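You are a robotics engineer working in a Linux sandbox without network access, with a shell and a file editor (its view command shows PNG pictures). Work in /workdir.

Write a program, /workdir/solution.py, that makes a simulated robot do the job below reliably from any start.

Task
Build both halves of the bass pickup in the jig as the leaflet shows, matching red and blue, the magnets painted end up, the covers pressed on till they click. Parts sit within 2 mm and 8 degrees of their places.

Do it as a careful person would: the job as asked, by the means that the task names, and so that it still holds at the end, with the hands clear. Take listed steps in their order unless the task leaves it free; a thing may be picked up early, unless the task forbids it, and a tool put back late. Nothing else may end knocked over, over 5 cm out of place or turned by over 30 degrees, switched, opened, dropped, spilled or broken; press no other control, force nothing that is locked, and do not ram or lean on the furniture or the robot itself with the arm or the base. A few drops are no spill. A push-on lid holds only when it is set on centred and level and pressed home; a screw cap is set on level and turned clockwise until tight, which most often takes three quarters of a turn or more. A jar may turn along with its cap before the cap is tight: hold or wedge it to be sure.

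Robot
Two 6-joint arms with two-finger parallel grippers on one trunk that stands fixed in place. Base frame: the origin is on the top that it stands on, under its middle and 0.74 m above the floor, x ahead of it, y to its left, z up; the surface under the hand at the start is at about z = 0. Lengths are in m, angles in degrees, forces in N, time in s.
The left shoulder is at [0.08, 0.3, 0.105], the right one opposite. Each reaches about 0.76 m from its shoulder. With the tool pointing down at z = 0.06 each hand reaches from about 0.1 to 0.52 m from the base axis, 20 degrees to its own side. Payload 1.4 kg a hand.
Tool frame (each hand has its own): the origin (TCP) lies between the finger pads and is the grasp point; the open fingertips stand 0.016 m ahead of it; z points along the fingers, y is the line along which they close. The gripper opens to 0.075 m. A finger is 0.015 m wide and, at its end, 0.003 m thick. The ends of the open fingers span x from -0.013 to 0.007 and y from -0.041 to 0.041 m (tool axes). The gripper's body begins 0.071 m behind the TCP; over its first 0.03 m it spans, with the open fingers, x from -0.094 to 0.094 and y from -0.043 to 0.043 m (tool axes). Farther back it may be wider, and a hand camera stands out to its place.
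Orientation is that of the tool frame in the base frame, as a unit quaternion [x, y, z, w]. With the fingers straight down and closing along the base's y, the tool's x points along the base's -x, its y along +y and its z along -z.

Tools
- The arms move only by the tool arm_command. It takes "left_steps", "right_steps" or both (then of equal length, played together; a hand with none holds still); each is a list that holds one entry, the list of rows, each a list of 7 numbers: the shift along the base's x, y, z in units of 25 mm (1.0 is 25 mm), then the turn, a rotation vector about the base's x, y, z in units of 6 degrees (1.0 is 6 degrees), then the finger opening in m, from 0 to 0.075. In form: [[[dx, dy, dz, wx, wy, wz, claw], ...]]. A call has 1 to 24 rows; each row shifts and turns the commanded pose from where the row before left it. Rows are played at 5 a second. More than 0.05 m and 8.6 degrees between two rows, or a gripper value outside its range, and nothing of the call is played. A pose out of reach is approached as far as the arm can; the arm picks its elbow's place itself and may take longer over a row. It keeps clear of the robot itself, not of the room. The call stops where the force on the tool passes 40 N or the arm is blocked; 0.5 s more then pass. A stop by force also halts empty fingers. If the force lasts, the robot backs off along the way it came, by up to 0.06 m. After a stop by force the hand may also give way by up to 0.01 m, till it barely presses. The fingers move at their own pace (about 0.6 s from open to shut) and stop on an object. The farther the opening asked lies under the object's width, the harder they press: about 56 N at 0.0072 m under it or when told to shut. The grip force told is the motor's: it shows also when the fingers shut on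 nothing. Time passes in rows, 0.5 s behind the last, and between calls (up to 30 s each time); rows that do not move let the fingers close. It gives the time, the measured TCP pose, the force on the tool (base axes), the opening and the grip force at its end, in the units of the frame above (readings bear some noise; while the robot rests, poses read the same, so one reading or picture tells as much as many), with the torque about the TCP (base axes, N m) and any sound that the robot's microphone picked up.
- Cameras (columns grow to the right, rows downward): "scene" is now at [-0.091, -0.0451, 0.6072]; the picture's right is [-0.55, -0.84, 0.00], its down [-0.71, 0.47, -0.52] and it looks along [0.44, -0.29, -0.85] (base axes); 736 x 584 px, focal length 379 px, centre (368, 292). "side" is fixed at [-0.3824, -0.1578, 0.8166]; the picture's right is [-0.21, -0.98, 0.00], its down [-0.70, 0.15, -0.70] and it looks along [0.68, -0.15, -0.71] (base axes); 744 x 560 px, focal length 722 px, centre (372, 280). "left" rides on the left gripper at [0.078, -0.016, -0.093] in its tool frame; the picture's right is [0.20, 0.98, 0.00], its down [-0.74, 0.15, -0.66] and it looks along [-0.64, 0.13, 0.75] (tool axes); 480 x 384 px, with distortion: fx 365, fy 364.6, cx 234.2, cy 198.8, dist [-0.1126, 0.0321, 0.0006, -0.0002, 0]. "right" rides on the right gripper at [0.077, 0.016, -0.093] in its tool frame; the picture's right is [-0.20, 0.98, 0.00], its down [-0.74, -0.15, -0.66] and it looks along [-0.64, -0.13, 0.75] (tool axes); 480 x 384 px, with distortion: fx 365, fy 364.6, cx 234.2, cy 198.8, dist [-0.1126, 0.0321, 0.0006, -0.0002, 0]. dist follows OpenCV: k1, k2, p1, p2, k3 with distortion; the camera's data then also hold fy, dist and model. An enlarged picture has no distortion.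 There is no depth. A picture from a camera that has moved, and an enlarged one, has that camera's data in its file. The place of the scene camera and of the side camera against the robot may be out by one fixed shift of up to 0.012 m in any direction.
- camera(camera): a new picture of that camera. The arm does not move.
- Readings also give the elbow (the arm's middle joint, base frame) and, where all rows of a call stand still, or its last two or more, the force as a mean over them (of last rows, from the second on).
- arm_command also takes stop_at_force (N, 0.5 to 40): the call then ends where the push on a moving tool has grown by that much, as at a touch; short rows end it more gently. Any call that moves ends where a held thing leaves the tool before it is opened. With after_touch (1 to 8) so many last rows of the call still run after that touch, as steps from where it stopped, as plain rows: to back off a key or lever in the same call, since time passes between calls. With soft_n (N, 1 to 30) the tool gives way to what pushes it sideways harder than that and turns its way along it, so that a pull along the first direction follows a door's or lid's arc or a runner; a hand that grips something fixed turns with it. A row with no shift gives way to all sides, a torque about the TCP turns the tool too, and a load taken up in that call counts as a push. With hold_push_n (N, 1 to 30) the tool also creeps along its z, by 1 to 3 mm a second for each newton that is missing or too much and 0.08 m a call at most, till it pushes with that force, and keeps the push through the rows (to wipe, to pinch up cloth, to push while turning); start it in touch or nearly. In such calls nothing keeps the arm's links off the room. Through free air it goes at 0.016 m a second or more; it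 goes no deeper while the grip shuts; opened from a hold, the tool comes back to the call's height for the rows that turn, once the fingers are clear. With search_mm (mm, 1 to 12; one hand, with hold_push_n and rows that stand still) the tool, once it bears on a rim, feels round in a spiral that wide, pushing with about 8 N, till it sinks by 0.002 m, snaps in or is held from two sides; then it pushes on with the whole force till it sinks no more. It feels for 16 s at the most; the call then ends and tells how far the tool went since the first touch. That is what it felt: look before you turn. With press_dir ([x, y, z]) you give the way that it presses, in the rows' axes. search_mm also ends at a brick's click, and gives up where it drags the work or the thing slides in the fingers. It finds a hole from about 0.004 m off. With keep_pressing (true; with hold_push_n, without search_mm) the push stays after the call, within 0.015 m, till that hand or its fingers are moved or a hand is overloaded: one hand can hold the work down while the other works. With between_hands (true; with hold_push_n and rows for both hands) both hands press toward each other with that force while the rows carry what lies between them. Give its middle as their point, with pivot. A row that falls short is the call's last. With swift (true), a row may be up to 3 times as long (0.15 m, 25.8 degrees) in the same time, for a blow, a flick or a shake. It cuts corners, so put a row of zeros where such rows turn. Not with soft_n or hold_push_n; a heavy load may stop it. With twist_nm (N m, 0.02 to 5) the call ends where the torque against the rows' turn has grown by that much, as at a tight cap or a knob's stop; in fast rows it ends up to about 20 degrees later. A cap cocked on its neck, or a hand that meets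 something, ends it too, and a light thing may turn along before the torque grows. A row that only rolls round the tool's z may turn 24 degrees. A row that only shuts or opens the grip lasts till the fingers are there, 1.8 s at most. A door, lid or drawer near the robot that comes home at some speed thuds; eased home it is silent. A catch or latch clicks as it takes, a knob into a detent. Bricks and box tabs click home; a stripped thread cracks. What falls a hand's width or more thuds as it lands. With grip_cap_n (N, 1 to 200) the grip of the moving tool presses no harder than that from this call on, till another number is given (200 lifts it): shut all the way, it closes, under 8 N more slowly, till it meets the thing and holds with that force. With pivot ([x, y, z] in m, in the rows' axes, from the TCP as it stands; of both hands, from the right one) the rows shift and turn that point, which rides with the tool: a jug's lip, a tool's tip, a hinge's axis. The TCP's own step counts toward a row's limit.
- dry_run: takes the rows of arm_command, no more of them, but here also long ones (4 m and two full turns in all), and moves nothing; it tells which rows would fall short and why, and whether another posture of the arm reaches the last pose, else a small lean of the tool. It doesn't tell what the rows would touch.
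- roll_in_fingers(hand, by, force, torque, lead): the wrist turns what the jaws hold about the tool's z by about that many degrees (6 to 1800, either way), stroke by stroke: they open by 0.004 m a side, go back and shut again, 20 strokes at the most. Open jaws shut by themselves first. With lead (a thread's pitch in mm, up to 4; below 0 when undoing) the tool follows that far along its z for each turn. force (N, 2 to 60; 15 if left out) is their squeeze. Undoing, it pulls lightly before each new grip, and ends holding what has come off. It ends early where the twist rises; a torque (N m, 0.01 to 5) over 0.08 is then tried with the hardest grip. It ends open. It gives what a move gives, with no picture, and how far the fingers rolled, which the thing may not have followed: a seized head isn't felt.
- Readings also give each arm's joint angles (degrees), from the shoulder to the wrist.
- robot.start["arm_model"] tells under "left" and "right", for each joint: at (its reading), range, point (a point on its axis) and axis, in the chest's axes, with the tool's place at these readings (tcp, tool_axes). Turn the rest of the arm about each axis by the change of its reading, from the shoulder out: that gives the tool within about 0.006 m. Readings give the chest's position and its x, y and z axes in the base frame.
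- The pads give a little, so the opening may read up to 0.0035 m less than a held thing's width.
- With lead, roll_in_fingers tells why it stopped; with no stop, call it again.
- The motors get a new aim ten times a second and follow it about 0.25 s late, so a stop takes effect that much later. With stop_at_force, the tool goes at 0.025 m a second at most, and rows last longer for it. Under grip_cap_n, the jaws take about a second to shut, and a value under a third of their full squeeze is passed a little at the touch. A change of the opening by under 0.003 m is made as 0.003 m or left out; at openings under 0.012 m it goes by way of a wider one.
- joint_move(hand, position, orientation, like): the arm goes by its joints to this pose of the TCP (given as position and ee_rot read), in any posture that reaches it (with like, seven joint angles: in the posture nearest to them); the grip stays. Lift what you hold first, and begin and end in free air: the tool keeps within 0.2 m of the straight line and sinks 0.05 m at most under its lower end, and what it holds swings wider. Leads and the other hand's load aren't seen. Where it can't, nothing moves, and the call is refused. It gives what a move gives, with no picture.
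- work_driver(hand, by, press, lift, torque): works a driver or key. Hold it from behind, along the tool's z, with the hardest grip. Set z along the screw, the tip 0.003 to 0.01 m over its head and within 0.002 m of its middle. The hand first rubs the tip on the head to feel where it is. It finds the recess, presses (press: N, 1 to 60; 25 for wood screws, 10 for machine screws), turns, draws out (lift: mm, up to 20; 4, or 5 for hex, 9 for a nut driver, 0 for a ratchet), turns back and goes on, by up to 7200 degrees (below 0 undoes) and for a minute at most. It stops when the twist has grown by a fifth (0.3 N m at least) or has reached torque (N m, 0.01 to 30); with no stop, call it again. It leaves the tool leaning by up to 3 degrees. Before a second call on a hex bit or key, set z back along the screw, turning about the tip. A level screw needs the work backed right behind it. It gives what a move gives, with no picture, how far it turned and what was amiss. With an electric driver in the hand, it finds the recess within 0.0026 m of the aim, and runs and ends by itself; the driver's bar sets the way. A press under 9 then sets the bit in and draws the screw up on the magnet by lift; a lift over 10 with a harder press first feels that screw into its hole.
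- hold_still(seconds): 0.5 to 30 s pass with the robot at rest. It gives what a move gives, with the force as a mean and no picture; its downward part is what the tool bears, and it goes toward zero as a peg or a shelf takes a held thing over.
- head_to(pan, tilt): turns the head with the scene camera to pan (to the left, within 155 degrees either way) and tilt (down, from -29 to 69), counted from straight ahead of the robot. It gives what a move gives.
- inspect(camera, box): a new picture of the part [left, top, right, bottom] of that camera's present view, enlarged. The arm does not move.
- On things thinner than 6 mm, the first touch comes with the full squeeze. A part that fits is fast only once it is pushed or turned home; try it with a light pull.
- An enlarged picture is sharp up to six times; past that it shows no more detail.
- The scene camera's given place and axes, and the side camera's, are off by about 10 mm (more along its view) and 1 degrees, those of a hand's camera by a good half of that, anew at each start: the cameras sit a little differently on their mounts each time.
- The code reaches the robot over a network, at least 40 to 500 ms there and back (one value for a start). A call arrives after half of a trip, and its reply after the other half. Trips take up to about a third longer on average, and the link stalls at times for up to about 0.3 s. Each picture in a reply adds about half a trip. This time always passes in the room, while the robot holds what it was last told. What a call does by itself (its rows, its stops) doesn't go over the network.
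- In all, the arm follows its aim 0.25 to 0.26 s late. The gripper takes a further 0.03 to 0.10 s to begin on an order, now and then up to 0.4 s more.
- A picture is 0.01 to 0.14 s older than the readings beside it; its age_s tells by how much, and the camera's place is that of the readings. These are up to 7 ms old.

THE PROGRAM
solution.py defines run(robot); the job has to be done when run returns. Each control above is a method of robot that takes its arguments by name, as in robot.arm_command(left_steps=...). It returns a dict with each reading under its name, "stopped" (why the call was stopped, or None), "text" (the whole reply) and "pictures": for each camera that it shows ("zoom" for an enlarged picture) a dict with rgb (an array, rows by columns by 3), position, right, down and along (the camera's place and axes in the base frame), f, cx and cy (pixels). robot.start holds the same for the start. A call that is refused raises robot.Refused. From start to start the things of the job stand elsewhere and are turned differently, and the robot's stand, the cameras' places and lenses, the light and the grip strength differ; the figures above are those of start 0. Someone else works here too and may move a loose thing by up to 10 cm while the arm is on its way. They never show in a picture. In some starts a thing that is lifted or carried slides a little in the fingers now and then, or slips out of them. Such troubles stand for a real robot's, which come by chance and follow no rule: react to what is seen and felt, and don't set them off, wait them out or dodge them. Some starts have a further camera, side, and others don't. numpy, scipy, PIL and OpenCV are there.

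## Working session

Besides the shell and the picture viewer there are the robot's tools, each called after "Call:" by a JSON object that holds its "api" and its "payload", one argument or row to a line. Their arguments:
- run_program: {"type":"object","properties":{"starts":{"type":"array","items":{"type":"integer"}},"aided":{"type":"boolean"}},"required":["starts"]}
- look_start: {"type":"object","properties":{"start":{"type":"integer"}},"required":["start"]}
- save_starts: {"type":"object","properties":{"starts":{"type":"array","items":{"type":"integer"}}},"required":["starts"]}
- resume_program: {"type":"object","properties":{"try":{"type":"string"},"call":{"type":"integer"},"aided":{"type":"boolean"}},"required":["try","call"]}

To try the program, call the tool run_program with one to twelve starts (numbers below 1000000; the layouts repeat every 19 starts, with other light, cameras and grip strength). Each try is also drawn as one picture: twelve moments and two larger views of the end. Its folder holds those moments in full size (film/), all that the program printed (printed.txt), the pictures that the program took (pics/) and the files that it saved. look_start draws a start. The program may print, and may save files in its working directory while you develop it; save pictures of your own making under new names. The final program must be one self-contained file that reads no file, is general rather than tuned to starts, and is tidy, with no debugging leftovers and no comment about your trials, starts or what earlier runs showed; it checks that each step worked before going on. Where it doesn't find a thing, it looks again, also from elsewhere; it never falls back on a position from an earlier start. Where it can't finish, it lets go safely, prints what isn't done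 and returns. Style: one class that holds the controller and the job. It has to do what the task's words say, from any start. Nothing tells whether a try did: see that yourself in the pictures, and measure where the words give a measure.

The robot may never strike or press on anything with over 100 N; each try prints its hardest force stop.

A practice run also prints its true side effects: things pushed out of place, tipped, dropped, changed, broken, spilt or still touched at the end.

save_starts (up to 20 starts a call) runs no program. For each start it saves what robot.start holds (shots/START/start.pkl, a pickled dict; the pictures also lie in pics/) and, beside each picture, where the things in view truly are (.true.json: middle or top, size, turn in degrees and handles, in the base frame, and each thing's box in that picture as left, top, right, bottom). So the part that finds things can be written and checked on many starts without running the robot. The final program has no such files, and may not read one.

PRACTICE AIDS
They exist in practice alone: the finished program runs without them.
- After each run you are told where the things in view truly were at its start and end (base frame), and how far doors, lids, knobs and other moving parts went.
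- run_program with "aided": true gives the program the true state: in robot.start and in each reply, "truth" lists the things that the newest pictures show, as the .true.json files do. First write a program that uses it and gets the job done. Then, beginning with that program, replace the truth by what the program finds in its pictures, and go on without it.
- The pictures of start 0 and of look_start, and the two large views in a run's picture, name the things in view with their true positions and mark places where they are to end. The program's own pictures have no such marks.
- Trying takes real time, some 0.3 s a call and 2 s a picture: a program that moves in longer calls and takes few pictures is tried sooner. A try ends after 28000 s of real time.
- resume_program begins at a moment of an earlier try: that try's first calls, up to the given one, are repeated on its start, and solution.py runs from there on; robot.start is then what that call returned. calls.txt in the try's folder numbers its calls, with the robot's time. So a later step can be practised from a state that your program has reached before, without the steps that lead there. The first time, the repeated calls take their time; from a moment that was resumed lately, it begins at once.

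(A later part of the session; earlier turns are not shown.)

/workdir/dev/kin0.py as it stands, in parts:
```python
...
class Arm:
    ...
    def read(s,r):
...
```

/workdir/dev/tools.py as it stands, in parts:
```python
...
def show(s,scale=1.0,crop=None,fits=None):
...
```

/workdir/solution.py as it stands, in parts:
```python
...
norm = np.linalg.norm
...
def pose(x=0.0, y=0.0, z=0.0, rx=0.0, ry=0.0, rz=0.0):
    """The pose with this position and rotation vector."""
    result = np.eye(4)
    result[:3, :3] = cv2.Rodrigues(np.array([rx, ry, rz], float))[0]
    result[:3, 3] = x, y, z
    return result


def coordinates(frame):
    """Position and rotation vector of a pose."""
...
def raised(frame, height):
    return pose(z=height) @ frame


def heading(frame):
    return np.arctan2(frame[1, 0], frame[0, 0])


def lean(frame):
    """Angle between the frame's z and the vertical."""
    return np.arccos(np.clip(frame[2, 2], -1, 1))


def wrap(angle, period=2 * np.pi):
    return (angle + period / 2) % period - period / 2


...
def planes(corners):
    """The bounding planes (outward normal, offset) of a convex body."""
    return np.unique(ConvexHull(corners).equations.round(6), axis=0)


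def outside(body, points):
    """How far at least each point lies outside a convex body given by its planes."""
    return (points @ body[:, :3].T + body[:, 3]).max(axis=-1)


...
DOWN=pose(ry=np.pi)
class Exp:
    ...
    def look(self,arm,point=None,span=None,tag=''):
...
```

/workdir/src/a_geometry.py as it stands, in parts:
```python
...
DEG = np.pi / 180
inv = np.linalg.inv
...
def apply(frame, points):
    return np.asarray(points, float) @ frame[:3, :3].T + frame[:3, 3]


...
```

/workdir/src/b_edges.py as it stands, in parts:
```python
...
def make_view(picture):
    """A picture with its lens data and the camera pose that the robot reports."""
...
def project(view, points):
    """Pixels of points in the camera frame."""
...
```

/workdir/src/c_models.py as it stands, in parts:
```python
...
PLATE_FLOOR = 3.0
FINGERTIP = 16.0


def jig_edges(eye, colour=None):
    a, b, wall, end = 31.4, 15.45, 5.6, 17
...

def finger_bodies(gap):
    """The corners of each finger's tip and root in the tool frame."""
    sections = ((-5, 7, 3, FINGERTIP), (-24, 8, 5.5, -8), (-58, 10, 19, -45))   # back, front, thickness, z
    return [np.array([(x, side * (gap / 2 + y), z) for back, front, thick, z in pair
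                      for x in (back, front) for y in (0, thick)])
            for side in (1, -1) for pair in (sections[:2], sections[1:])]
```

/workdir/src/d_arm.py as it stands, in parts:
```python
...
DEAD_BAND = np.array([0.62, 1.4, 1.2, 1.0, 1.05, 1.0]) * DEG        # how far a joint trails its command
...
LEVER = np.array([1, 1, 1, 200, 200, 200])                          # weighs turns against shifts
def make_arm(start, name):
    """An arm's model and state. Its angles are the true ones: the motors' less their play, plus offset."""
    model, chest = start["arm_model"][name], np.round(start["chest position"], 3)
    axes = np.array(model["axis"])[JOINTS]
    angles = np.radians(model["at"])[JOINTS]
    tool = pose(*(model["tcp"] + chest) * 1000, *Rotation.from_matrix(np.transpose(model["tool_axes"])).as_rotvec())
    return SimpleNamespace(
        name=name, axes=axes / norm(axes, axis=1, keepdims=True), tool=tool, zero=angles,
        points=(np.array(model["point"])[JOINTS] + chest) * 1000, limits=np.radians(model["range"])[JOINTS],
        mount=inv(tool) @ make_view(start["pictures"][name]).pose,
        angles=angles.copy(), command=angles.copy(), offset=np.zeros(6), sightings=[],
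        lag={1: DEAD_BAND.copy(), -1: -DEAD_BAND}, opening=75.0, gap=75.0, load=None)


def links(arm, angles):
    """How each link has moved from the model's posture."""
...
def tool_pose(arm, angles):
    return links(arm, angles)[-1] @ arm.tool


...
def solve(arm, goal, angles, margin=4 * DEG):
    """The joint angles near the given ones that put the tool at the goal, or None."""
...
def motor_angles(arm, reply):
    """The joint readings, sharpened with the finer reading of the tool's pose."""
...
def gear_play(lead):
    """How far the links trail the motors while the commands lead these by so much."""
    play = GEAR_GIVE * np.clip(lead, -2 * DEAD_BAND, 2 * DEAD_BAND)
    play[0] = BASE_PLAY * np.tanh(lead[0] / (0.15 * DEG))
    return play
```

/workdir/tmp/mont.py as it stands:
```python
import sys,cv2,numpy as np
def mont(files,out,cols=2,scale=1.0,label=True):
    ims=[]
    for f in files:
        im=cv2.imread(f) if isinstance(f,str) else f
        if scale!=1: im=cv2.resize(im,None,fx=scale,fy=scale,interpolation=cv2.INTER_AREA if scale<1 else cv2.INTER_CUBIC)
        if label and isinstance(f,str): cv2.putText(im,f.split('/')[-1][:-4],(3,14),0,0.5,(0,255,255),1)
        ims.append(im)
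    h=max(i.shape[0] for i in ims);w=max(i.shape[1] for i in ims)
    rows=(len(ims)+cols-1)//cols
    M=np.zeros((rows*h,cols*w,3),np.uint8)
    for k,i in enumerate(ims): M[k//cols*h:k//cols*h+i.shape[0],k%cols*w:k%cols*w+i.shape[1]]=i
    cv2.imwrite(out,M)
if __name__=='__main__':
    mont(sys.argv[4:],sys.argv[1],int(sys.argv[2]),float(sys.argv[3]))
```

```bash
cd /workdir && cat runs/011_start15/printed.txt | cut -c1-260 | grep -v '^ *$' | tr -s ' '
```

```text
4 KEYS {"left joints allow a turn about the tool's z of"}
4 fingers 0.9316239316239316 [ 76.92 -12.08 -85.95]
4 jig 0.9946949602122016 [278.22 77.87 2.05 -1.58 -0.31 -92.33]
4 cal [-0. 0.15 0.11 -0.15 1.4 0.04] [282.4 83.02] -92.3081604708149 0.10537285318415399
9 jig 0.9926470588235294 [284.48 81.8 0.75 -0.04 0.01 -92.52]
9 cal [-0. 0.25 0.06 -0.19 1.37 1.76] [283.05 81.22] -90.69631054553906 0.5393732585906719
15 base plate far 0.9754098360655737 [ 3.17 0.47 0.52 0.05 -0.59 0.24]
18 near 12 0.9 [432.2 -1.74 0.21 0.42 1.11 -0.68] err [ 1.76 0.56 3.74 0.27 -0.96 0.01]
20 near 0 0.86 [431.93 -1.64 -0.03 0.53 1.14 -0.63] err [-0.86 -0.04 -1.02 0.29 -0.28 -0.05]
23 near 0 0.88 [432. -1.52 0.19 0.62 1.12 -0.52] err [-0.98 -0.42 0.02 0.21 -0.04 -0. ]
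26 KEYS {'left_mean force', 'right_mean force'}
26 grip 28.8 30.5 [ 0.97 -0.36 0.89]
26 gripped 0.8 [-0.74 0.13 -0.16 0.15 -0.02 0.28]
34 above 0.74 0.96 H [-0.66 0.1 -0.26 0.16 0.08 0.4 ] e [-0.29 0.08 27.91 -0.37 -0.26 -0.1 ] F [ 0.7 -0.2 0.5] ([286, 128, 51], 89.0, 3, [0.045, 0.056])
45 OFF (0, 1.2) nudges 3 eff [ 2.1 -0.01 0.13 -0.02]
48 drop 0.70 0.82 H [ 0.13 0.31 -0.91 0.03 -0.37 0.14] e [ 0.31 0.53 -0.07 -0.84 0.15 -0.01] F [-0.4 -1.5 2.6] ([286, 128, 23], 90.0, 2, [0.018, 0.029])
62 OFF (1.2, 0) nudges 6 eff [ 2.79 -0.38 0.14 0.08]
64 drop 0.69 0.84 H [-0.21 0.19 -0.61 -0. -0.24 0.29] e [ 0.04 0.15 -0.02 -0.54 1.13 -0.02] F [-1.1 0.3 -0.9] ([286, 128, 23], 89.0, 2, [0.018, 0.028])
68 OFF (0, 0) nudges 1 eff [2.64 0.18 0.13 0.04]
71 drop 0.72 0.84 H [-0.16 0.24 -0.66 -0. -0.29 0.29] e [ 0.35 0.25 0.28 -0.82 0.12 0. ] F [-0.5 0.9 3.7] ([286, 128, 23], 90.0, 2, [0.018, 0.029])
73 down 0.71 0.82 H [-0.24 0.22 -0.59 -0.02 -0.21 0.33] e [ 0.18 0.47 0.35 0.16 -0.16 0.16] F [0.3 0.1 2.2] ([286, 128, 23], 90.0, 2, [0.018, 0.029])
78 after 0.9918032786885246 [-0.16 0.17 -0.04 0. 0.06 -0.36] ([286, 128, 22], 90.0, 0, [0.018, 0.026])
84 red coil far 1.0 [ 2.28 -2.49 0.57 0.01 0.16 -0.55]
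87 near 12 0.98 [118.09 53.22 0.66 -0.73 -0.41 6.7 ] err [-2.19 -1.36 2.3 -0.54 0.38 -0.2 ]
90 near 0 1.0 [117.32 53.45 0.69 -1.03 -0.52 6.63] err [-1.62 -1.28 -0.69 -0.11 -0.03 -0.25]
92 near 0 0.98 [116.76 53.03 0.97 -1.12 -0.47 6.51] err [ 0.17 0.2 0.21 -0.12 -0.1 0.09]
95 grip 23.400000000000002 27.0 [ 0.77 -1.21 0.22]
95 gripped 0.95 [ 0.33 -0.06 0.25 -0.38 0.09 -0.05]
103 above 0.97 0.97 H [ 0.46 -0.08 0.09 -0.39 0.01 -0.11] e [ 0.69 2.46 25.74 0.01 0.25 -0.32] F [-1.2 0. -0.8] ([289, 128, 54], 89.0, 1, [0.047, 0.061])
118 OFF (0, 1.2) nudges 6 eff [ 1.81 -0.4 -0.16 0.02]
121 drop 0.98 0.84 H [ 0.65 -0.1 -0.09 -0.66 -0.12 -0.05] e [-0.57 0.75 3.56 -0.89 0.33 0.04] F [ 0. -1.9 1.8] ([287, 129, 32], 90.0, 0, [0.025, 0.04])
133 OFF (1.2, 0) nudges 4 eff [ 1.17 -0.14 -0.07 -0.04]
136 drop 0.92 0.83 H [ 0.57 -0.07 -0.03 -0.62 -0.09 -0.09] e [ 0.32 -0.9 1.25 -0.83 0.62 0.09] F [ 0.3 -0.5 0.4] ([285, 128, 30], 90.0, 1, [0.023, 0.037])
142 OFF (0, 0) nudges 2 eff [ 1.23 0.09 -0.09 0.08]
144 drop 0.98 0.81 H [ 0.65 -0.09 -0.12 -0.74 -0.13 -0.08] e [-0.19 -0.14 3.28 -0.52 0.33 -0.04] F [-0.2 -1.1 1.2] ([286, 129, 32], 90.0, 1, [0.025, 0.039])
146 down 0.90 0.78 H [ 0.63 -0.11 -0.07 -0.82 -0.13 -0.05] e [-0.22 -0.33 -0.49 0.07 -0.14 0.04] F [-0.1 0.1 2. ] ([286, 129, 28], 90.0, 1, [0.021, 0.035])
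151 after 0.9924812030075187 [-0.4 -0.67 -0.05 -0.01 0.1 0.24] ([285, 129, 28], 90.0, 0, [0.021, 0.035])
158 red magnet far 1.0 [-1.58 5.15 -1.27 0.12 -0.37 -0. ]
161 near 12 0.97 [311.68 349.36 -1.72 0.84 0.75 10. ] err [-1.58 1.41 -1.38 -0.02 -0.09 -0.08]
163 near 0 0.98 [312.27 348.6 -2.1 0.7 0.88 10. ] err [ 0.25 0.46 -0.77 0.04 -0.21 -0.15]
166 grip 6.4 47.2 [0.34 0.12 0.34]
166 gripped 0.64 [ 0.31 -0.06 -0.62 0.16 1.09 -0.15]
176 above 0.87 0.93 H [-0.12 -0.14 0.09 -0.18 0.87 -0.15] e [ 0.75 -1.09 37.51 -0.78 -0.22 0.07] F [-0.7 0.8 0.5] ([285, 110, 67], -32.0, 1, [0.058, 0.077])
181 OFF (0, 0) nudges 1 eff [ 2.37 -0.15 0.18]
184 drop 0.70 0.87 H [-0.3 -0.21 0.37 -0.34 0.75 -0.14] e [-0.84 -0.57 11.77 -1.58 0.59 0. ] F [ 0.8 -0.3 0.8] ([285, 111, 41], -32.0, 1, [0.032, 0.051])
200 OFF (0, 0.7) nudges 6 eff [ 4.21 -0.16 -0.35]
203 drop 0.80 0.90 H [-0.38 -0.27 0.48 -0.48 0.76 -0.14] e [-0.58 0.53 13.47 -0.41 0.65 -0.01] F [-1.3 0.1 0.4] ([286, 111, 43], -33.0, 0, [0.034, 0.052])
217 OFF (0, 1.4) nudges 6 eff [ 2.04 -0.24 -0.15]
220 drop 0.78 0.91 H [-0.37 -0.27 0.49 -0.45 0.69 -0.14] e [-0.35 0.69 13.32 0.17 -0.12 -0.04] F [-2.2 1.4 1.4] ([286, 111, 43], -33.0, 1, [0.034, 0.052])
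234 OFF (0, 2.1) nudges 6 eff [ 4.23 -0.04 0.03]
236 drop 0.76 0.91 H [-0.35 -0.24 0.43 -0.4 0.76 -0.14] e [ 0.03 2.32 14.53 -0.03 0.49 -0.1 ] F [-0.5 1.2 2.1] ([288, 111, 44], -33.0, 0, [0.035, 0.054])
251 OFF (1.2, 0) nudges 6 eff [ 1.29 0.74 -0.11]
253 drop 0.73 0.90 H [-0.4 -0.26 0.51 -0.39 0.73 -0.14] e [ 1.61 0.66 14.42 -0.07 0.11 -0.05] F [-1.3 0.9 3.5] ([287, 109, 44], -34.0, 1, [0.035, 0.054])
267 OFF (-1.2, 0) nudges 6 eff [ 1.27 -0.22 -0.26]
270 drop 0.75 0.89 H [ 0.53 -0.1 -0.23 -0.29 -0.29 -0.14] e [-0.49 0.02 12.43 -0.38 -1.02 0.41] F [-0.2 -0.3 1.9] ([286, 112, 43], -33.0, 1, [0.034, 0.052])
284 OFF (0, 0) nudges 6 eff [ 3.3 -0.08 0.08]
287 drop 0.68 0.89 H [ 0.46 -0.08 -0.27 -0.19 0.05 -0.14] e [-0.64 -0.35 10.87 -1.18 1.71 0.06] F [-0.9 0.7 0.1] ([285, 112, 41], -34.0, 2, [0.032, 0.05])
290 down 0.49 0.82 H [ 0.47 -0.08 -0.27 -0.2 0.03 -0.14] e [-0.27 -0.41 4.8 -0.6 0.03 -0.07] F [ 0.9 -1. 0.2] ([285, 111, 35], -35.0, 1, [0.025, 0.044])
295 after 0.6086956521739131 [-0.05 -0.42 -0.01 0.01 -0. 0. ] ([285, 111, 30], -35.0, 0, [0.021, 0.04])
302 red magnet far 1.0 [-1.36 5.6 -1.2 0.08 -0.34 -0. ]
305 near 12 0.99 [335.38 435.22 -1.57 0.98 0.98 20. ] err [-0.12 -0.6 -1.18 0. -0.16 -0.14]
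308 near 0 0.99 [335.18 434.75 -1.48 0.83 1.08 20. ] err [-0.38 0.19 -0.49 0.08 0.1 -0.08]
310 grip 6.7 42.6 [-0.12 -0.11 1.08]
310 gripped 0.72 [-0.24 -0.14 -0.36 0.58 0.56 -0.05]
320 above 0.75 0.84 H [-0.33 -0.14 -0.29 0.67 0.97 -0.05] e [ 0.77 -1.04 36.93 -0.8 0.2 -0.09] F [ 1. -0.1 -0.2] ([284, 133, 67], -31.0, 2, [0.057, 0.076])
324 OFF (0, 2.5) nudges 0 eff [ 2.64 -0.61 -1.34]
326 drop 0.53 0.79 H [-0.2 -0.1 -0.47 0.83 0.99 -0.05] e [-1.41 3.01 13.97 -0.77 0.44 0. ] F [-0.4 0. 5.5] ([288, 135, 44], -31.0, 2, [0.035, 0.054])
344 TEXT the left tool went since the first touch: [-0.0003, -0.0004, -0.0002]
344 KEYS {'the left tool went since the first touch'}
344 searched 0.56 0.85 H [-0.15 -0.02 -0.52 0.96 0.9 -0.05] e [-1.38 3.19 13.49 1.34 1.23 -0.53] F [-0.28 -0.2 6.84] ([289, 135, 44], -32.0, 0, [0.035, 0.053])
347 up 0.66 0.85 H [-0.11 -0.01 -0.61 0.99 1.05 -0.05] e [-7.1 -4.92 33.65 -0.98 3.19 -0.64] F [ 0.2 0.8 -1.5] ([281, 141, 64], -32.0, 3, [0.054, 0.073])
347 lead before [-1.16 -0.13 -3.79 2.68 -0.7 -0.89]
349 moved by [-0.08 0.07 -0.03 0.09 0.11 -0.03]
349 synced 0.61 0.63 H [-0.08 0. -0.67 0.96 1.12 -0.05] e [-9.19 -4.56 33.48 -1.45 3.12 -0.38] F [-0.1 0.7 0.7] ([281, 141, 64], -32.0, 3, [0.055, 0.074])
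353 OFF (2.5, 0) nudges 0 eff [3.29 0.46 1.93]
355 drop 0.50 0.90 H [-0.11 -0.02 -0.62 1.01 1.28 -0.05] e [ 4.14 -0.99 13.68 0.1 1.18 -0.3 ] F [-0.9 0. 5.2] ([285, 130, 44], -32.0, 1, [0.035, 0.054])
373 TEXT the left tool went since the first touch: [0.0, -0.0002, -0.0001]
373 searched 0.52 0.86 H [-0.32 -0.03 -0.25 1.04 1.47 -0.05] e [ 3.95 -0.91 13.86 0.7 1.72 0.08] F [-0.23 0.09 6.79] ([285, 130, 44], -31.0, 1, [0.035, 0.053])
377 up 0.70 0.87 H [-0.35 -0.04 -0.14 1.13 1.06 -0.05] e [-0.76 -7.74 33.45 -1.26 2.92 -0.15] F [ 0.3 0.3 -0.1] ([278, 134, 63], -32.0, 3, [0.054, 0.073])
377 lead before [-0.45 -0.5 -3.62 2.93 -0.96 -0.42]
378 moved by [-0.19 0.08 -0.01 0.09 0.04 -0.02]
378 synced 0.72 0.59 H [-0.26 -0.02 -0.27 1.11 0.99 -0.05] e [-2.74 -7.49 33.28 -1.71 2.66 0.35] F [ 0.1 0.5 -0.9] ([278, 134, 63], -32.0, 3, [0.054, 0.073])
386 OFF (0, 0) nudges 2 eff [ 2.31 -0.08 0.01]
389 drop 0.45 0.82 H [-0.2 -0.01 -0.45 1.09 0.93 -0.05] e [-1.2 -0.34 10.92 -0.76 1.64 -0.07] F [ 0.7 -0.1 0.3] ([285, 135, 41], -32.0, 2, [0.031, 0.05])
392 down 0.42 0.76 H [-1.03 -0.01 -0.85 1.09 1.2 -0.05] e [-1. -0.11 4.48 -0.19 0.34 -0.07] F [ 0.9 -0.7 0.6] ([285, 134, 35], -32.0, 2, [0.026, 0.045])
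396 after 0.6956521739130435 [ 0.19 -0.08 0. -0. 0. 0. ] ([285, 134, 30], -32.0, 0, [0.021, 0.04])
```

```bash
cd /workdir && cat > tmp/t.py <<'E'
exec(open('/workdir/dev/tools.py').read())
S,M,A=pickle.load(open('runs/011_start15/shots.pkl','rb'))
M=[m for m in M if m['learn']]
for j in range(6):
  for sg in (1,-1):
    o=''
    for lo,hi in ((0,.3),(.3,1),(1,4),(4,200)):
        L=np.array([(m['peak']-m['q1'])[j]/DEG for m in M if m['way'][j]==sg and lo<abs(m['goal']-m['q0'])[j]/DEG<=hi and sg*(m['q1']-m['q0'])[j]>.05*DEG])
        o+=' | %2d %5.2f±%.2f'%(len(L),L.mean(),L.std()) if len(L) else ' |  -           '
    print(j+1,sg,o)
at=lambda t:min(S,key=lambda s:abs(s['t']-t))
Z=[s for s in S if s['tag'].endswith('z')]
mont([show(s,1) for s in (at(18),at(34),at(118),at(181),Z[0],Z[1],Z[10],at(396))],'tmp/a.png',4)
E
python tmp/t.py
```

```text
1 1  |  6  0.65±0.20 |  5  0.70±0.15 |  -            |  5  0.75±0.14
1 -1  |  7 -0.41±0.19 |  3 -0.34±0.26 |  2 -0.64±0.02 |  4 -0.39±0.28
2 1  |  1  1.05±0.00 |  6  1.11±0.22 |  7  1.34±0.31 |  4  1.10±0.24
2 -1  |  1 -1.19±0.00 |  9 -1.46±0.15 | 11 -1.53±0.17 |  5 -1.32±0.33
3 1  |  5  0.82±0.08 |  3  0.88±0.14 |  8  0.95±0.18 | 10  0.75±0.36
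3 -1  |  1 -1.32±0.00 |  1 -1.03±0.00 |  4 -1.39±0.21 | 12 -1.37±0.20
4 1  | 21  1.05±0.12 |  5  0.90±0.20 |  2  1.14±0.03 |  9  1.21±0.19
4 -1  | 23 -0.95±0.19 |  4 -1.22±0.03 |  5 -0.89±0.12 | 12 -1.06±0.38
5 1  | 19  1.08±0.21 | 11  1.15±0.16 |  -            |  2  1.00±0.03
5 -1  | 15 -0.87±0.17 |  9 -0.80±0.30 |  2 -1.14±0.09 |  1 -0.90±0.00
6 1  |  7  1.05±0.12 |  6  1.06±0.12 |  -            |  5  1.18±0.15
6 -1  |  9 -0.87±0.15 |  2 -0.90±0.12 |  2 -1.04±0.09 |  5 -0.96±0.10
```

View /workdir/tmp/a.png

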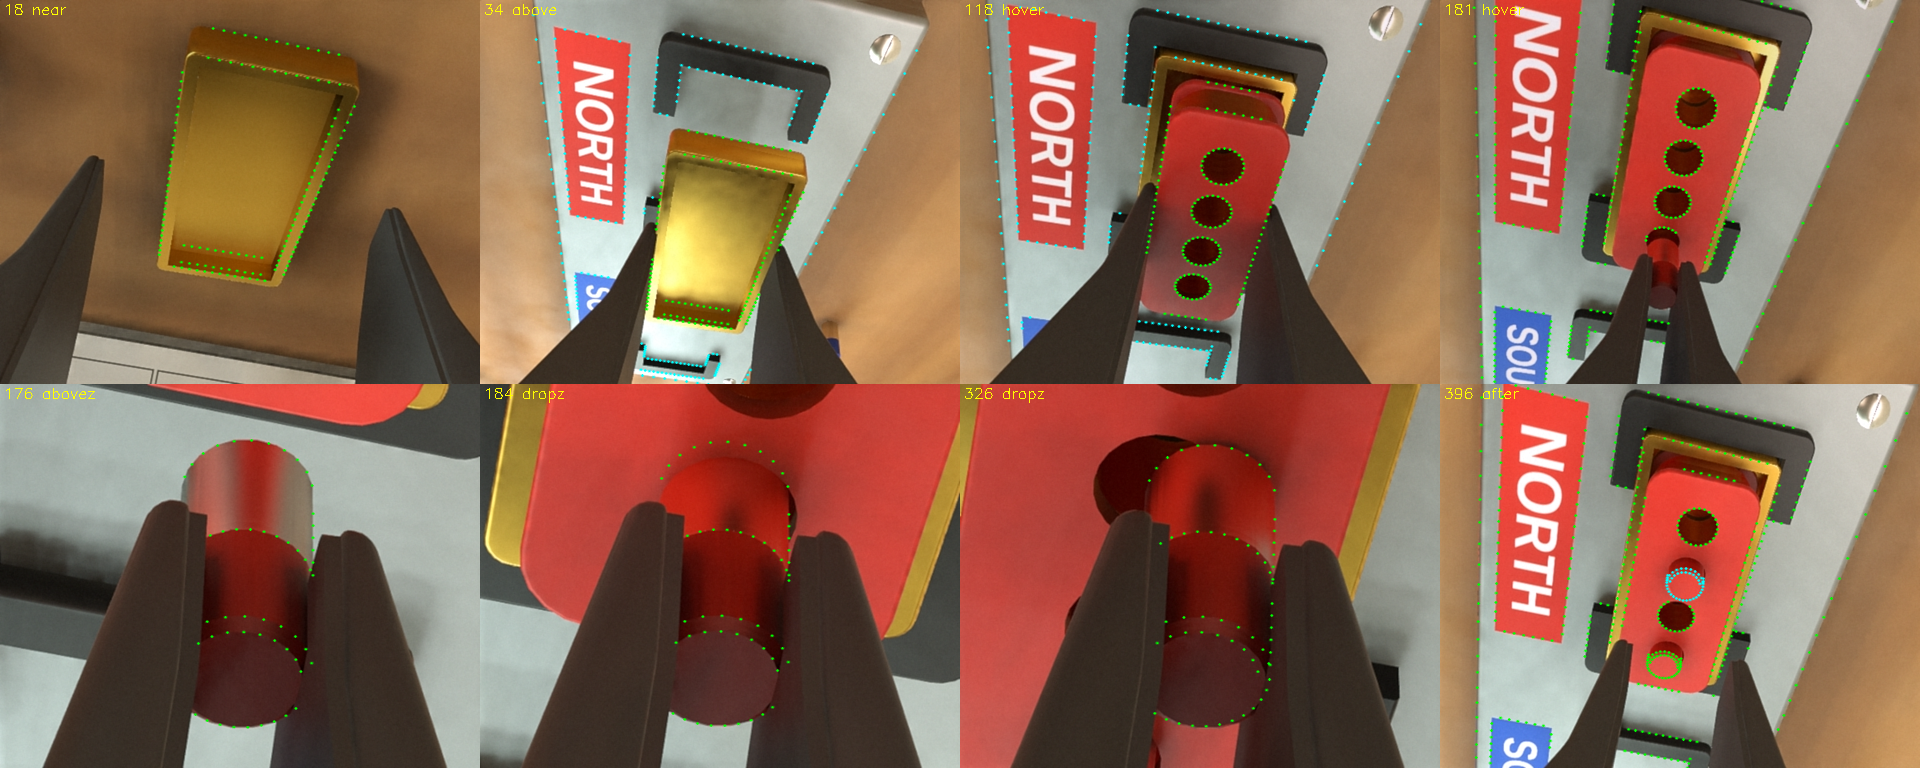

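```bash
cd /workdir && cat > tmp/t.py <<'E'
exec(open('/workdir/dev/tools.py').read())
S={s['tag']:s for s in pickle.load(open('runs/005_start15/shots.pkl','rb'))}
def balls(arm,q):
    T=tool_pose(arm,q);c=arm.mount[:3,3]
    B=[(x,y,-72,24) for x in(-75,-44,-12) for y in(-28,28)]+[(*c,3),(*(c+[4,0,-6]),22),(40,0,-105,22),(-44,0,-120,38),(-44,0,-166,45),(0,0,16,2)]
    B=np.array(B,float);B[:,:3]=apply(T,B[:,:3]);F=links(arm,q);P=[apply(F[i],arm.points[i]) for i in range(6)]
    return np.vstack([B,[(*P[i],42) for i in (1,2,3,4)]])
ims=[]
for n,cam,name in ((1,'scene','left'),(0,'side','right'),(15,'side','left'),(3,'side','left'),(5,'side','right'),(7,'side','left'),(9,'side','right'),(12,'side','right'),(16,'side','left'),(2,'scene','left')):
    st=pickle.load(open(f'shots/{n}/start.pkl','rb'))
    if cam not in st['pictures']: continue
    arm=make_arm(st,name);v=make_view(st['pictures'][cam]);B=balls(arm,arm.angles);C=apply(inv(v.pose),B[:,:3]);s=1.3*C[9,2]/v.focal[0]
    c=project(v,C[9])*s-[200,220];im=cv2.warpAffine(st['pictures'][cam]['rgb'][:,:,::-1],np.array([[s,0,-c[0]],[0,s,-c[1]]]),(400,440),flags=cv2.INTER_CUBIC);im=(255*(im/255)**.6).astype(np.uint8)
    for p,r in zip(C,B[:,3]): cv2.circle(im,tuple((project(v,p)*s-c).astype(int)),int(r*v.focal[0]/p[2]*s),(0,255,0),1)
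    ims.append(im)
mont(ims[:8],'tmp/a.png',4)
E
python tmp/t.py
```

```text
(no output)
```

View /workdir/tmp/a.png

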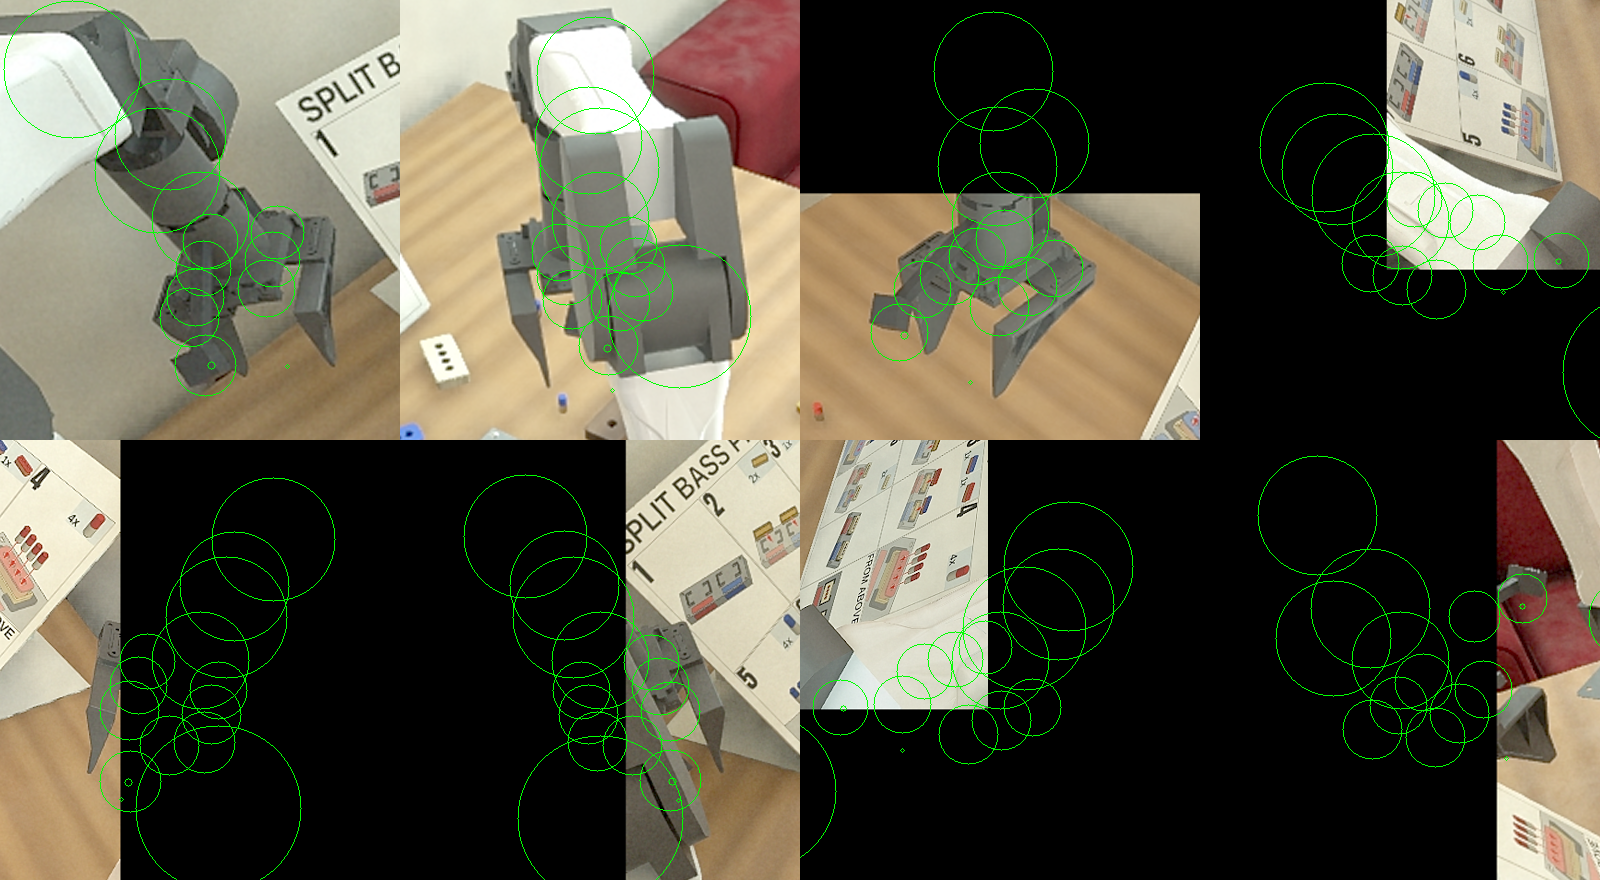

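```bash
cd /workdir && python - <<'E'
s=open('src/c_models.py').read()
a=s.index('def finger_bodies')
s=s[:a]+'''def finger_bodies(gap):
    """The corners of each finger's tip and root in the tool frame."""
    return [np.array([(x, side * (gap / 2 + y), z) for z, back, front, thick in pair
                      for x in (back, front) for y in (0, thick)])
            for side in (1, -1) for pair in (FINGER[1:3], FINGER[2:])]


def hand_balls(gap, camera):
    """Balls (centre, radius) that fill the hand, in the tool frame."""
    balls = [(x, y, -72, 24) for x in (-75, -44, -12) for y in (-28, 28)]
    balls += [(*camera + (4, 0, -8), 22), (40, 0, -105, 22), (-44, 0, -120, 36), (-44, 0, -166, 40)]
    for z in (14.5, 11, 7, 2, -3, -9, -16, -25, -35, -47, -62):
        back, front, thick = (np.interp(z, FINGER[:, 0], column) for column in FINGER.T[1:])
        balls += [(x, side * (gap + thick) / 2, z, thick / 2)
                  for x in np.linspace(back + thick / 2, front - thick / 2, 5) for side in (1, -1)]
    return np.array(balls, float)
'''
s=s.replace("FINGERTIP = 16.0\n","""FINGERTIP = 16.0
FINGER = np.array([(-65, -90, 10, 28), (-45, -58, 10, 19), (-8, -24, 8, 5.5),
                   (FINGERTIP, -5, 7, 3)])                  # sections: z, back, front, thickness
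""")
open('src/c_models.py','w').write(s)
E
cat >> src/d_arm.py <<'E'


def posture_for(arm, goal):
    """The elbow-up joint angles that put the tool at the goal, or None."""
    outward = goal[:2, 3] - arm.points[0, :2]
    if norm(outward) > 700:
        return None
    bearing = np.arctan2(outward[1], outward[0])
    roll = wrap(heading(goal @ DOWN) - bearing)
    return solve(arm, goal, np.r_[bearing / arm.axes[0, 2], np.radians([25, 95, 60, 90]), roll / arm.axes[5, 2]])


def straight_path(arm, angles, goal):
    """Postures that take the tool to the goal on a straight line, or None."""
    origin = tool_pose(arm, angles)
    way, path = coordinates(inv(origin) @ goal), [angles]
    for share in np.linspace(0, 1, int(norm(way * LEVER) / 12) + 2)[1:]:
        path.append(solve(arm, origin @ pose(*way * share), path[-1], margin=2 * DEG))
        if path[-1] is None:
            return None
    return path[1:]


def level_path(arm, angles, goal):
    """Postures that turn all joints evenly to the goal's while the tool's height changes evenly."""
    first, last = tool_pose(arm, angles)[2, 3], tool_pose(arm, goal)[2, 3]
    path = []
    for share in np.linspace(0, 1, int(np.abs(goal - angles).max() / (3 * DEG)) + 2)[1:]:
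        between = angles + share * (goal - angles)
        tool = tool_pose(arm, between)
        level = solve(arm, raised(tool, first + share * (last - first) - tool[2, 3]), between, margin=2 * DEG)
        path.append((between, level))
    even, levelled = zip(*path)
    return list(even if max(first, last) > 180 or any(level is None for level in levelled) else levelled)


def arm_balls(arm, angles):
    """Balls along the upper arm, the forearm and the wrist."""
    shoulder, elbow, wrist, knuckle = (apply(frame, point) for frame, point
                                       in zip(links(arm, angles)[1:5], arm.points[1:5]))
    centres = np.vstack([np.linspace(shoulder, elbow, 5)[3:], np.linspace(elbow, wrist, 6)[1:], knuckle])
    return np.c_[centres, np.full(len(centres), 38)]


def carried(balls, frame):
    return np.c_[apply(frame, balls[:, :3]), balls[:, 3]]


def clearance(balls, obstacles):
    """The least gap between these balls and these convex bodies."""
    return min((outside(body, balls[:, :3]) - balls[:, 3]).min() for body in obstacles)


def column(foot, head, radius):
    """The planes of a round column between two points."""
    ring = [(radius * np.cos(angle), radius * np.sin(angle), 0) for angle in np.arange(12) * np.pi / 6]
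    return planes(np.vstack([np.add(ring, foot), np.add(ring, head)]))


def grown(body, margin):
    return body - [0, 0, 0, margin]
E
sed -i 's/^LEVER = .*/&\nDOWN = pose(ry=np.pi)                                               # fingers down, the hand camera toward -x\nPARKED = np.radians([0, -45, 75, 80, 90, 0])/' src/d_arm.py
cat > src/m_motion.py <<'E'


# ---------------------------------------------------------------- the controller and the job

class Setback(Exception):
    """A step went wrong in a way that calls for a fresh look."""


class PickupBuilder:
    """Finds the parts, and guides each one into its place by the hand's camera."""

    def __init__(self, robot):
        self.robot = robot
        self.arms = [make_arm(robot.start, name) for name in ("left", "right")]
        self.trunk = [column((0, 0, 0), (0, 0, 40), 60), column((0, 0, 40), (-10, 0, 95), 48),
                      column((-20, 0, 90), (-160, 0, 600), 26)]
        self.trunk += [column((*arm.points[0, :2], 0), (*arm.points[0, :2], 165), 56) for arm in self.arms]
        self.jig = self.leaflet = self.builder = None
        self.loose, self.built = [], []

    # ------------------------------------------------------------ moving

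    def take_reading(self, reply):
        for arm in self.arms:
            arm.motors = motor_angles(arm, reply)
            arm.angles = arm.motors - gear_play(arm.command - arm.motors) + arm.offset
            arm.gap = reply[arm.name + "_finger_gap"] * 1000
            arm.force = np.array(reply.get(arm.name + "_mean force", reply[arm.name + "_contact_force"]))

    def tool(self, arm):
        return tool_pose(arm, arm.angles)

    def rows(self, arm, commands, split=True):
        """The rows that lead through these joint commands, each with the command that it reaches."""
        result, before, waiting = [], arm.command, list(commands)
        while waiting:
            origin, goal = tool_pose(arm, before), tool_pose(arm, waiting[0])
            shift, turn = goal[:3, 3] - origin[:3, 3], coordinates(goal @ inv(origin))[3:]
            if split and (norm(shift) > 49 or norm(turn) > 8.4 * DEG):
                waiting.insert(0, (before + waiting[0]) / 2)
            else:
                before = waiting.pop(0)
                result.append((np.r_[shift / 25, turn / (6 * DEG), arm.opening / 1000].tolist(), before))
        return result

    def play(self, arm, commands, **options):
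        """Plays joint commands and returns the robot's last reply."""
        rows = self.rows(arm, commands)
        for part in np.array_split(np.arange(len(rows)), -(-len(rows) // 24)):
            reply = self.robot.arm_command(**{arm.name + "_steps": [[rows[i][0] for i in part]]}, **options)
            arm.command = rows[part[-1]][1]
            self.take_reading(reply)
            if reply["stopped"]:
                raise Setback(f"the {arm.name} arm stopped: {reply['stopped']}")
        return reply

    def move(self, arm, path, speed=0.8, free=True):
        """Follows a path of postures, leading each joint by as much as friction holds it back."""
        if path is None:
            raise Setback("the way is out of the arm's reach")
        path = np.array([arm.angles, *path])
        frames = [tool_pose(arm, angles) for angles in path]
        steps = [coordinates(inv(a) @ b) for a, b in zip(frames, frames[1:])]
        marks = np.cumsum([0] + [max(norm(step[:3]) / 45, norm(step[3:]) / (7.5 * DEG), 1e-6) for step in steps])
        stations, stride = [marks[-1]], 0.025
        while stations[0] > stride:
            stations.insert(0, stations[0] - stride)
            stride = min(2.2 * stride, speed, max(0.6 * stations[0], 0.15))
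        held, way, commands = path[0].copy(), np.zeros(6), []
        for station in stations:
            angles = np.array([np.interp(station, marks, joint) for joint in path.T])
            moving = np.abs(angles - held) > 0.02 * DEG
            way[moving], held[moving] = np.sign(angles - held)[moving], angles[moving]
            lag = np.where(way > 0, arm.lag[1], arm.lag[-1]) * np.abs(way)
            commands.append(np.where(way != 0, held - arm.offset + lag, arm.command))
        reply = self.play(arm, commands + [commands[-1], commands[-1] - lag / 2])
        trailed = commands[-1] + arm.offset - arm.angles
        if free:
            if (np.abs(trailed) > 2.6 * DEAD_BAND.clip(DEG)).any():
                raise Setback(f"the {arm.name} arm fell short of its goal")
            for sign, lags in arm.lag.items():
                stuck = sign * (arm.angles - path[0]) < 0.04 * DEG
                change = sign * np.clip(sign * trailed, 0.3 * DEAD_BAND, 1.8 * DEAD_BAND) - lags
                lags += np.where(stuck, 0.6 * change + sign * 0.04 * DEG, 0.35 * change) * (way == sign)
        return reply

    def straight(self, arm, goal, speed=0.45, free=True):
        return self.move(arm, straight_path(arm, arm.angles, goal), speed, free)

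    def set_fingers(self, arm, opening, **options):
        arm.opening = float(opening)
        return self.play(arm, [arm.command] * 2, **options)

    def regain(self, arm):
        """Makes the commanded pose known again by sending the arm to where it stands."""
        self.take_reading(self.robot.hold_still(seconds=0.5))
        here = tool_pose(arm, arm.motors)
        reply = self.robot.joint_move(hand=arm.name, position=(here[:3, 3] / 1000).tolist(),
                                      orientation=Rotation.from_matrix(here[:3, :3]).as_quat().tolist(),
                                      like=np.insert(arm.motors / DEG, 2, 0).tolist())
        arm.command = arm.motors
        self.take_reading(reply)
E
sed -i 's/angles=angles.copy(), command=angles.copy()/motors=angles, angles=angles, command=angles/' src/d_arm.py
cat > exp/e2.py <<'E'

import pickle, time
np.set_printoptions(precision=2,suppress=True,linewidth=200)
class Dev(PickupBuilder):
    def main(self):
        self.shots=[];R=self.robot
        for arm in self.arms: self.move(arm,level_path(arm,arm.angles,PARKED))
        def keep(tag,r,**k): self.shots.append(dict(tag=tag,pic=list(r['pictures'].values())[0],truth=r.get('truth'),**k))
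        keep('scene',R.camera(camera='scene'))
        if 'side' in R.start['pictures']: keep('side',R.camera(camera='side'))
        v=make_view(self.shots[0]['pic']);L=self.shots[0]['truth'];L=L['things'] if isinstance(L,dict) else L
        px=project(v,apply(inv(v.pose),np.array([t['centre'] for t in L if 'leaf' not in t['name']])*1000));lo=px.min(0)-20;hi=px.max(0)+20
        w=v.size*v.focal[0]/1000
        for x in np.linspace(lo[0],hi[0]-w[0],2):
            for y in np.linspace(lo[1],hi[1]-w[1],2):
                a=np.clip([x,y],0,v.size-w);keep('tile',R.inspect(camera='scene',box=[int(k) for k in (*a,*(a+w))]))
        arm=self.arms[int(R.start['head pan, tilt'][0]<0)];arm.opening=40.
        for t in L:
            if t['name'] not in('base plate','pickup cover'): continue
            p=np.array(t['centre'])*1000;d=p[:2]-arm.points[0,:2];r=np.clip(norm(d),200,400);p[:2]=arm.points[0,:2]+d/norm(d)*r
            if norm(p[:2])<190: continue
            q=posture_for(arm,pose(p[0],p[1],85,rz=np.arctan2(d[1],d[0]))@pose(ry=-(r-200)/200*25*DEG)@DOWN)
            self.move(arm,level_path(arm,arm.angles,q));keep('hand',R.camera(camera=arm.name),cam=self.tool(arm)@arm.mount,tool=self.tool(arm))
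        if arm.name=='left' and abs(R.start['head pan, tilt'][0])<8: self.probe(arm)
    def probe(self,arm):
        R=self.robot;arm.opening=30.
        for tilt in (45,52,60):
            G=lambda z:pose(560,430,z,rz=15*DEG)@pose(ry=-tilt*DEG)@pose(1,0,16)@DOWN
            self.move(arm,level_path(arm,arm.angles,posture_for(arm,G(70))))
            for z in (40,25,15,5,-5):
                self.straight(arm,G(z),.2,False);print(tilt,z,apply(self.tool(arm),(1,0,16)),arm.force,lean(self.tool(arm)@DOWN)/DEG)
                if arm.force[2]>3.5: break
            self.straight(arm,G(70),.3,False)
        q0=posture_for(arm,pose(260,200,100,rz=-.5)@DOWN);self.move(arm,level_path(arm,arm.angles,q0))
        rng=np.random.default_rng(0);D=[]
        while len(D)<260:
            if len(D)%2: a=rng.uniform(-1,2.3);r=rng.uniform(70,170);p=np.array([np.cos(a),np.sin(a)])*r
            else: a=rng.uniform(-2,1);r=rng.uniform(80,190);p=arm.points[0,:2]+np.array([np.cos(a),np.sin(a)])*r
            q=posture_for(arm,pose(*p,rng.choice([5,60]),rz=rng.uniform(-3.14,3.14))@pose(ry=-rng.uniform(-30,40)*DEG)@pose(1,0,16)@DOWN)
            if q is None: continue
            B=np.vstack([carried(hand_balls(30,arm.mount[:3,3]),tool_pose(arm,q)),arm_balls(arm,q)]);c=clearance(B,self.trunk)
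            if not -25<c<35: continue
            r=R.dry_run(left_steps=[[x[0] for x in self.rows(arm,np.linspace(arm.command,q,4)[1:],False)]]);r.pop('truth',0)
            D.append((q,c,r))
        pickle.dump((arm,D),open('dry.pkl','wb'))
def run(robot):
    e=Dev(robot)
    try: e.main()
    except Exception:
        import traceback;print(traceback.format_exc())
    pickle.dump(e.shots,open('shots.pkl','wb'));print(' '*3000)
E
cat src/[a-m]_*.py exp/e2.py > solution.py && python -c "import solution"
```

```text
(no output)
```

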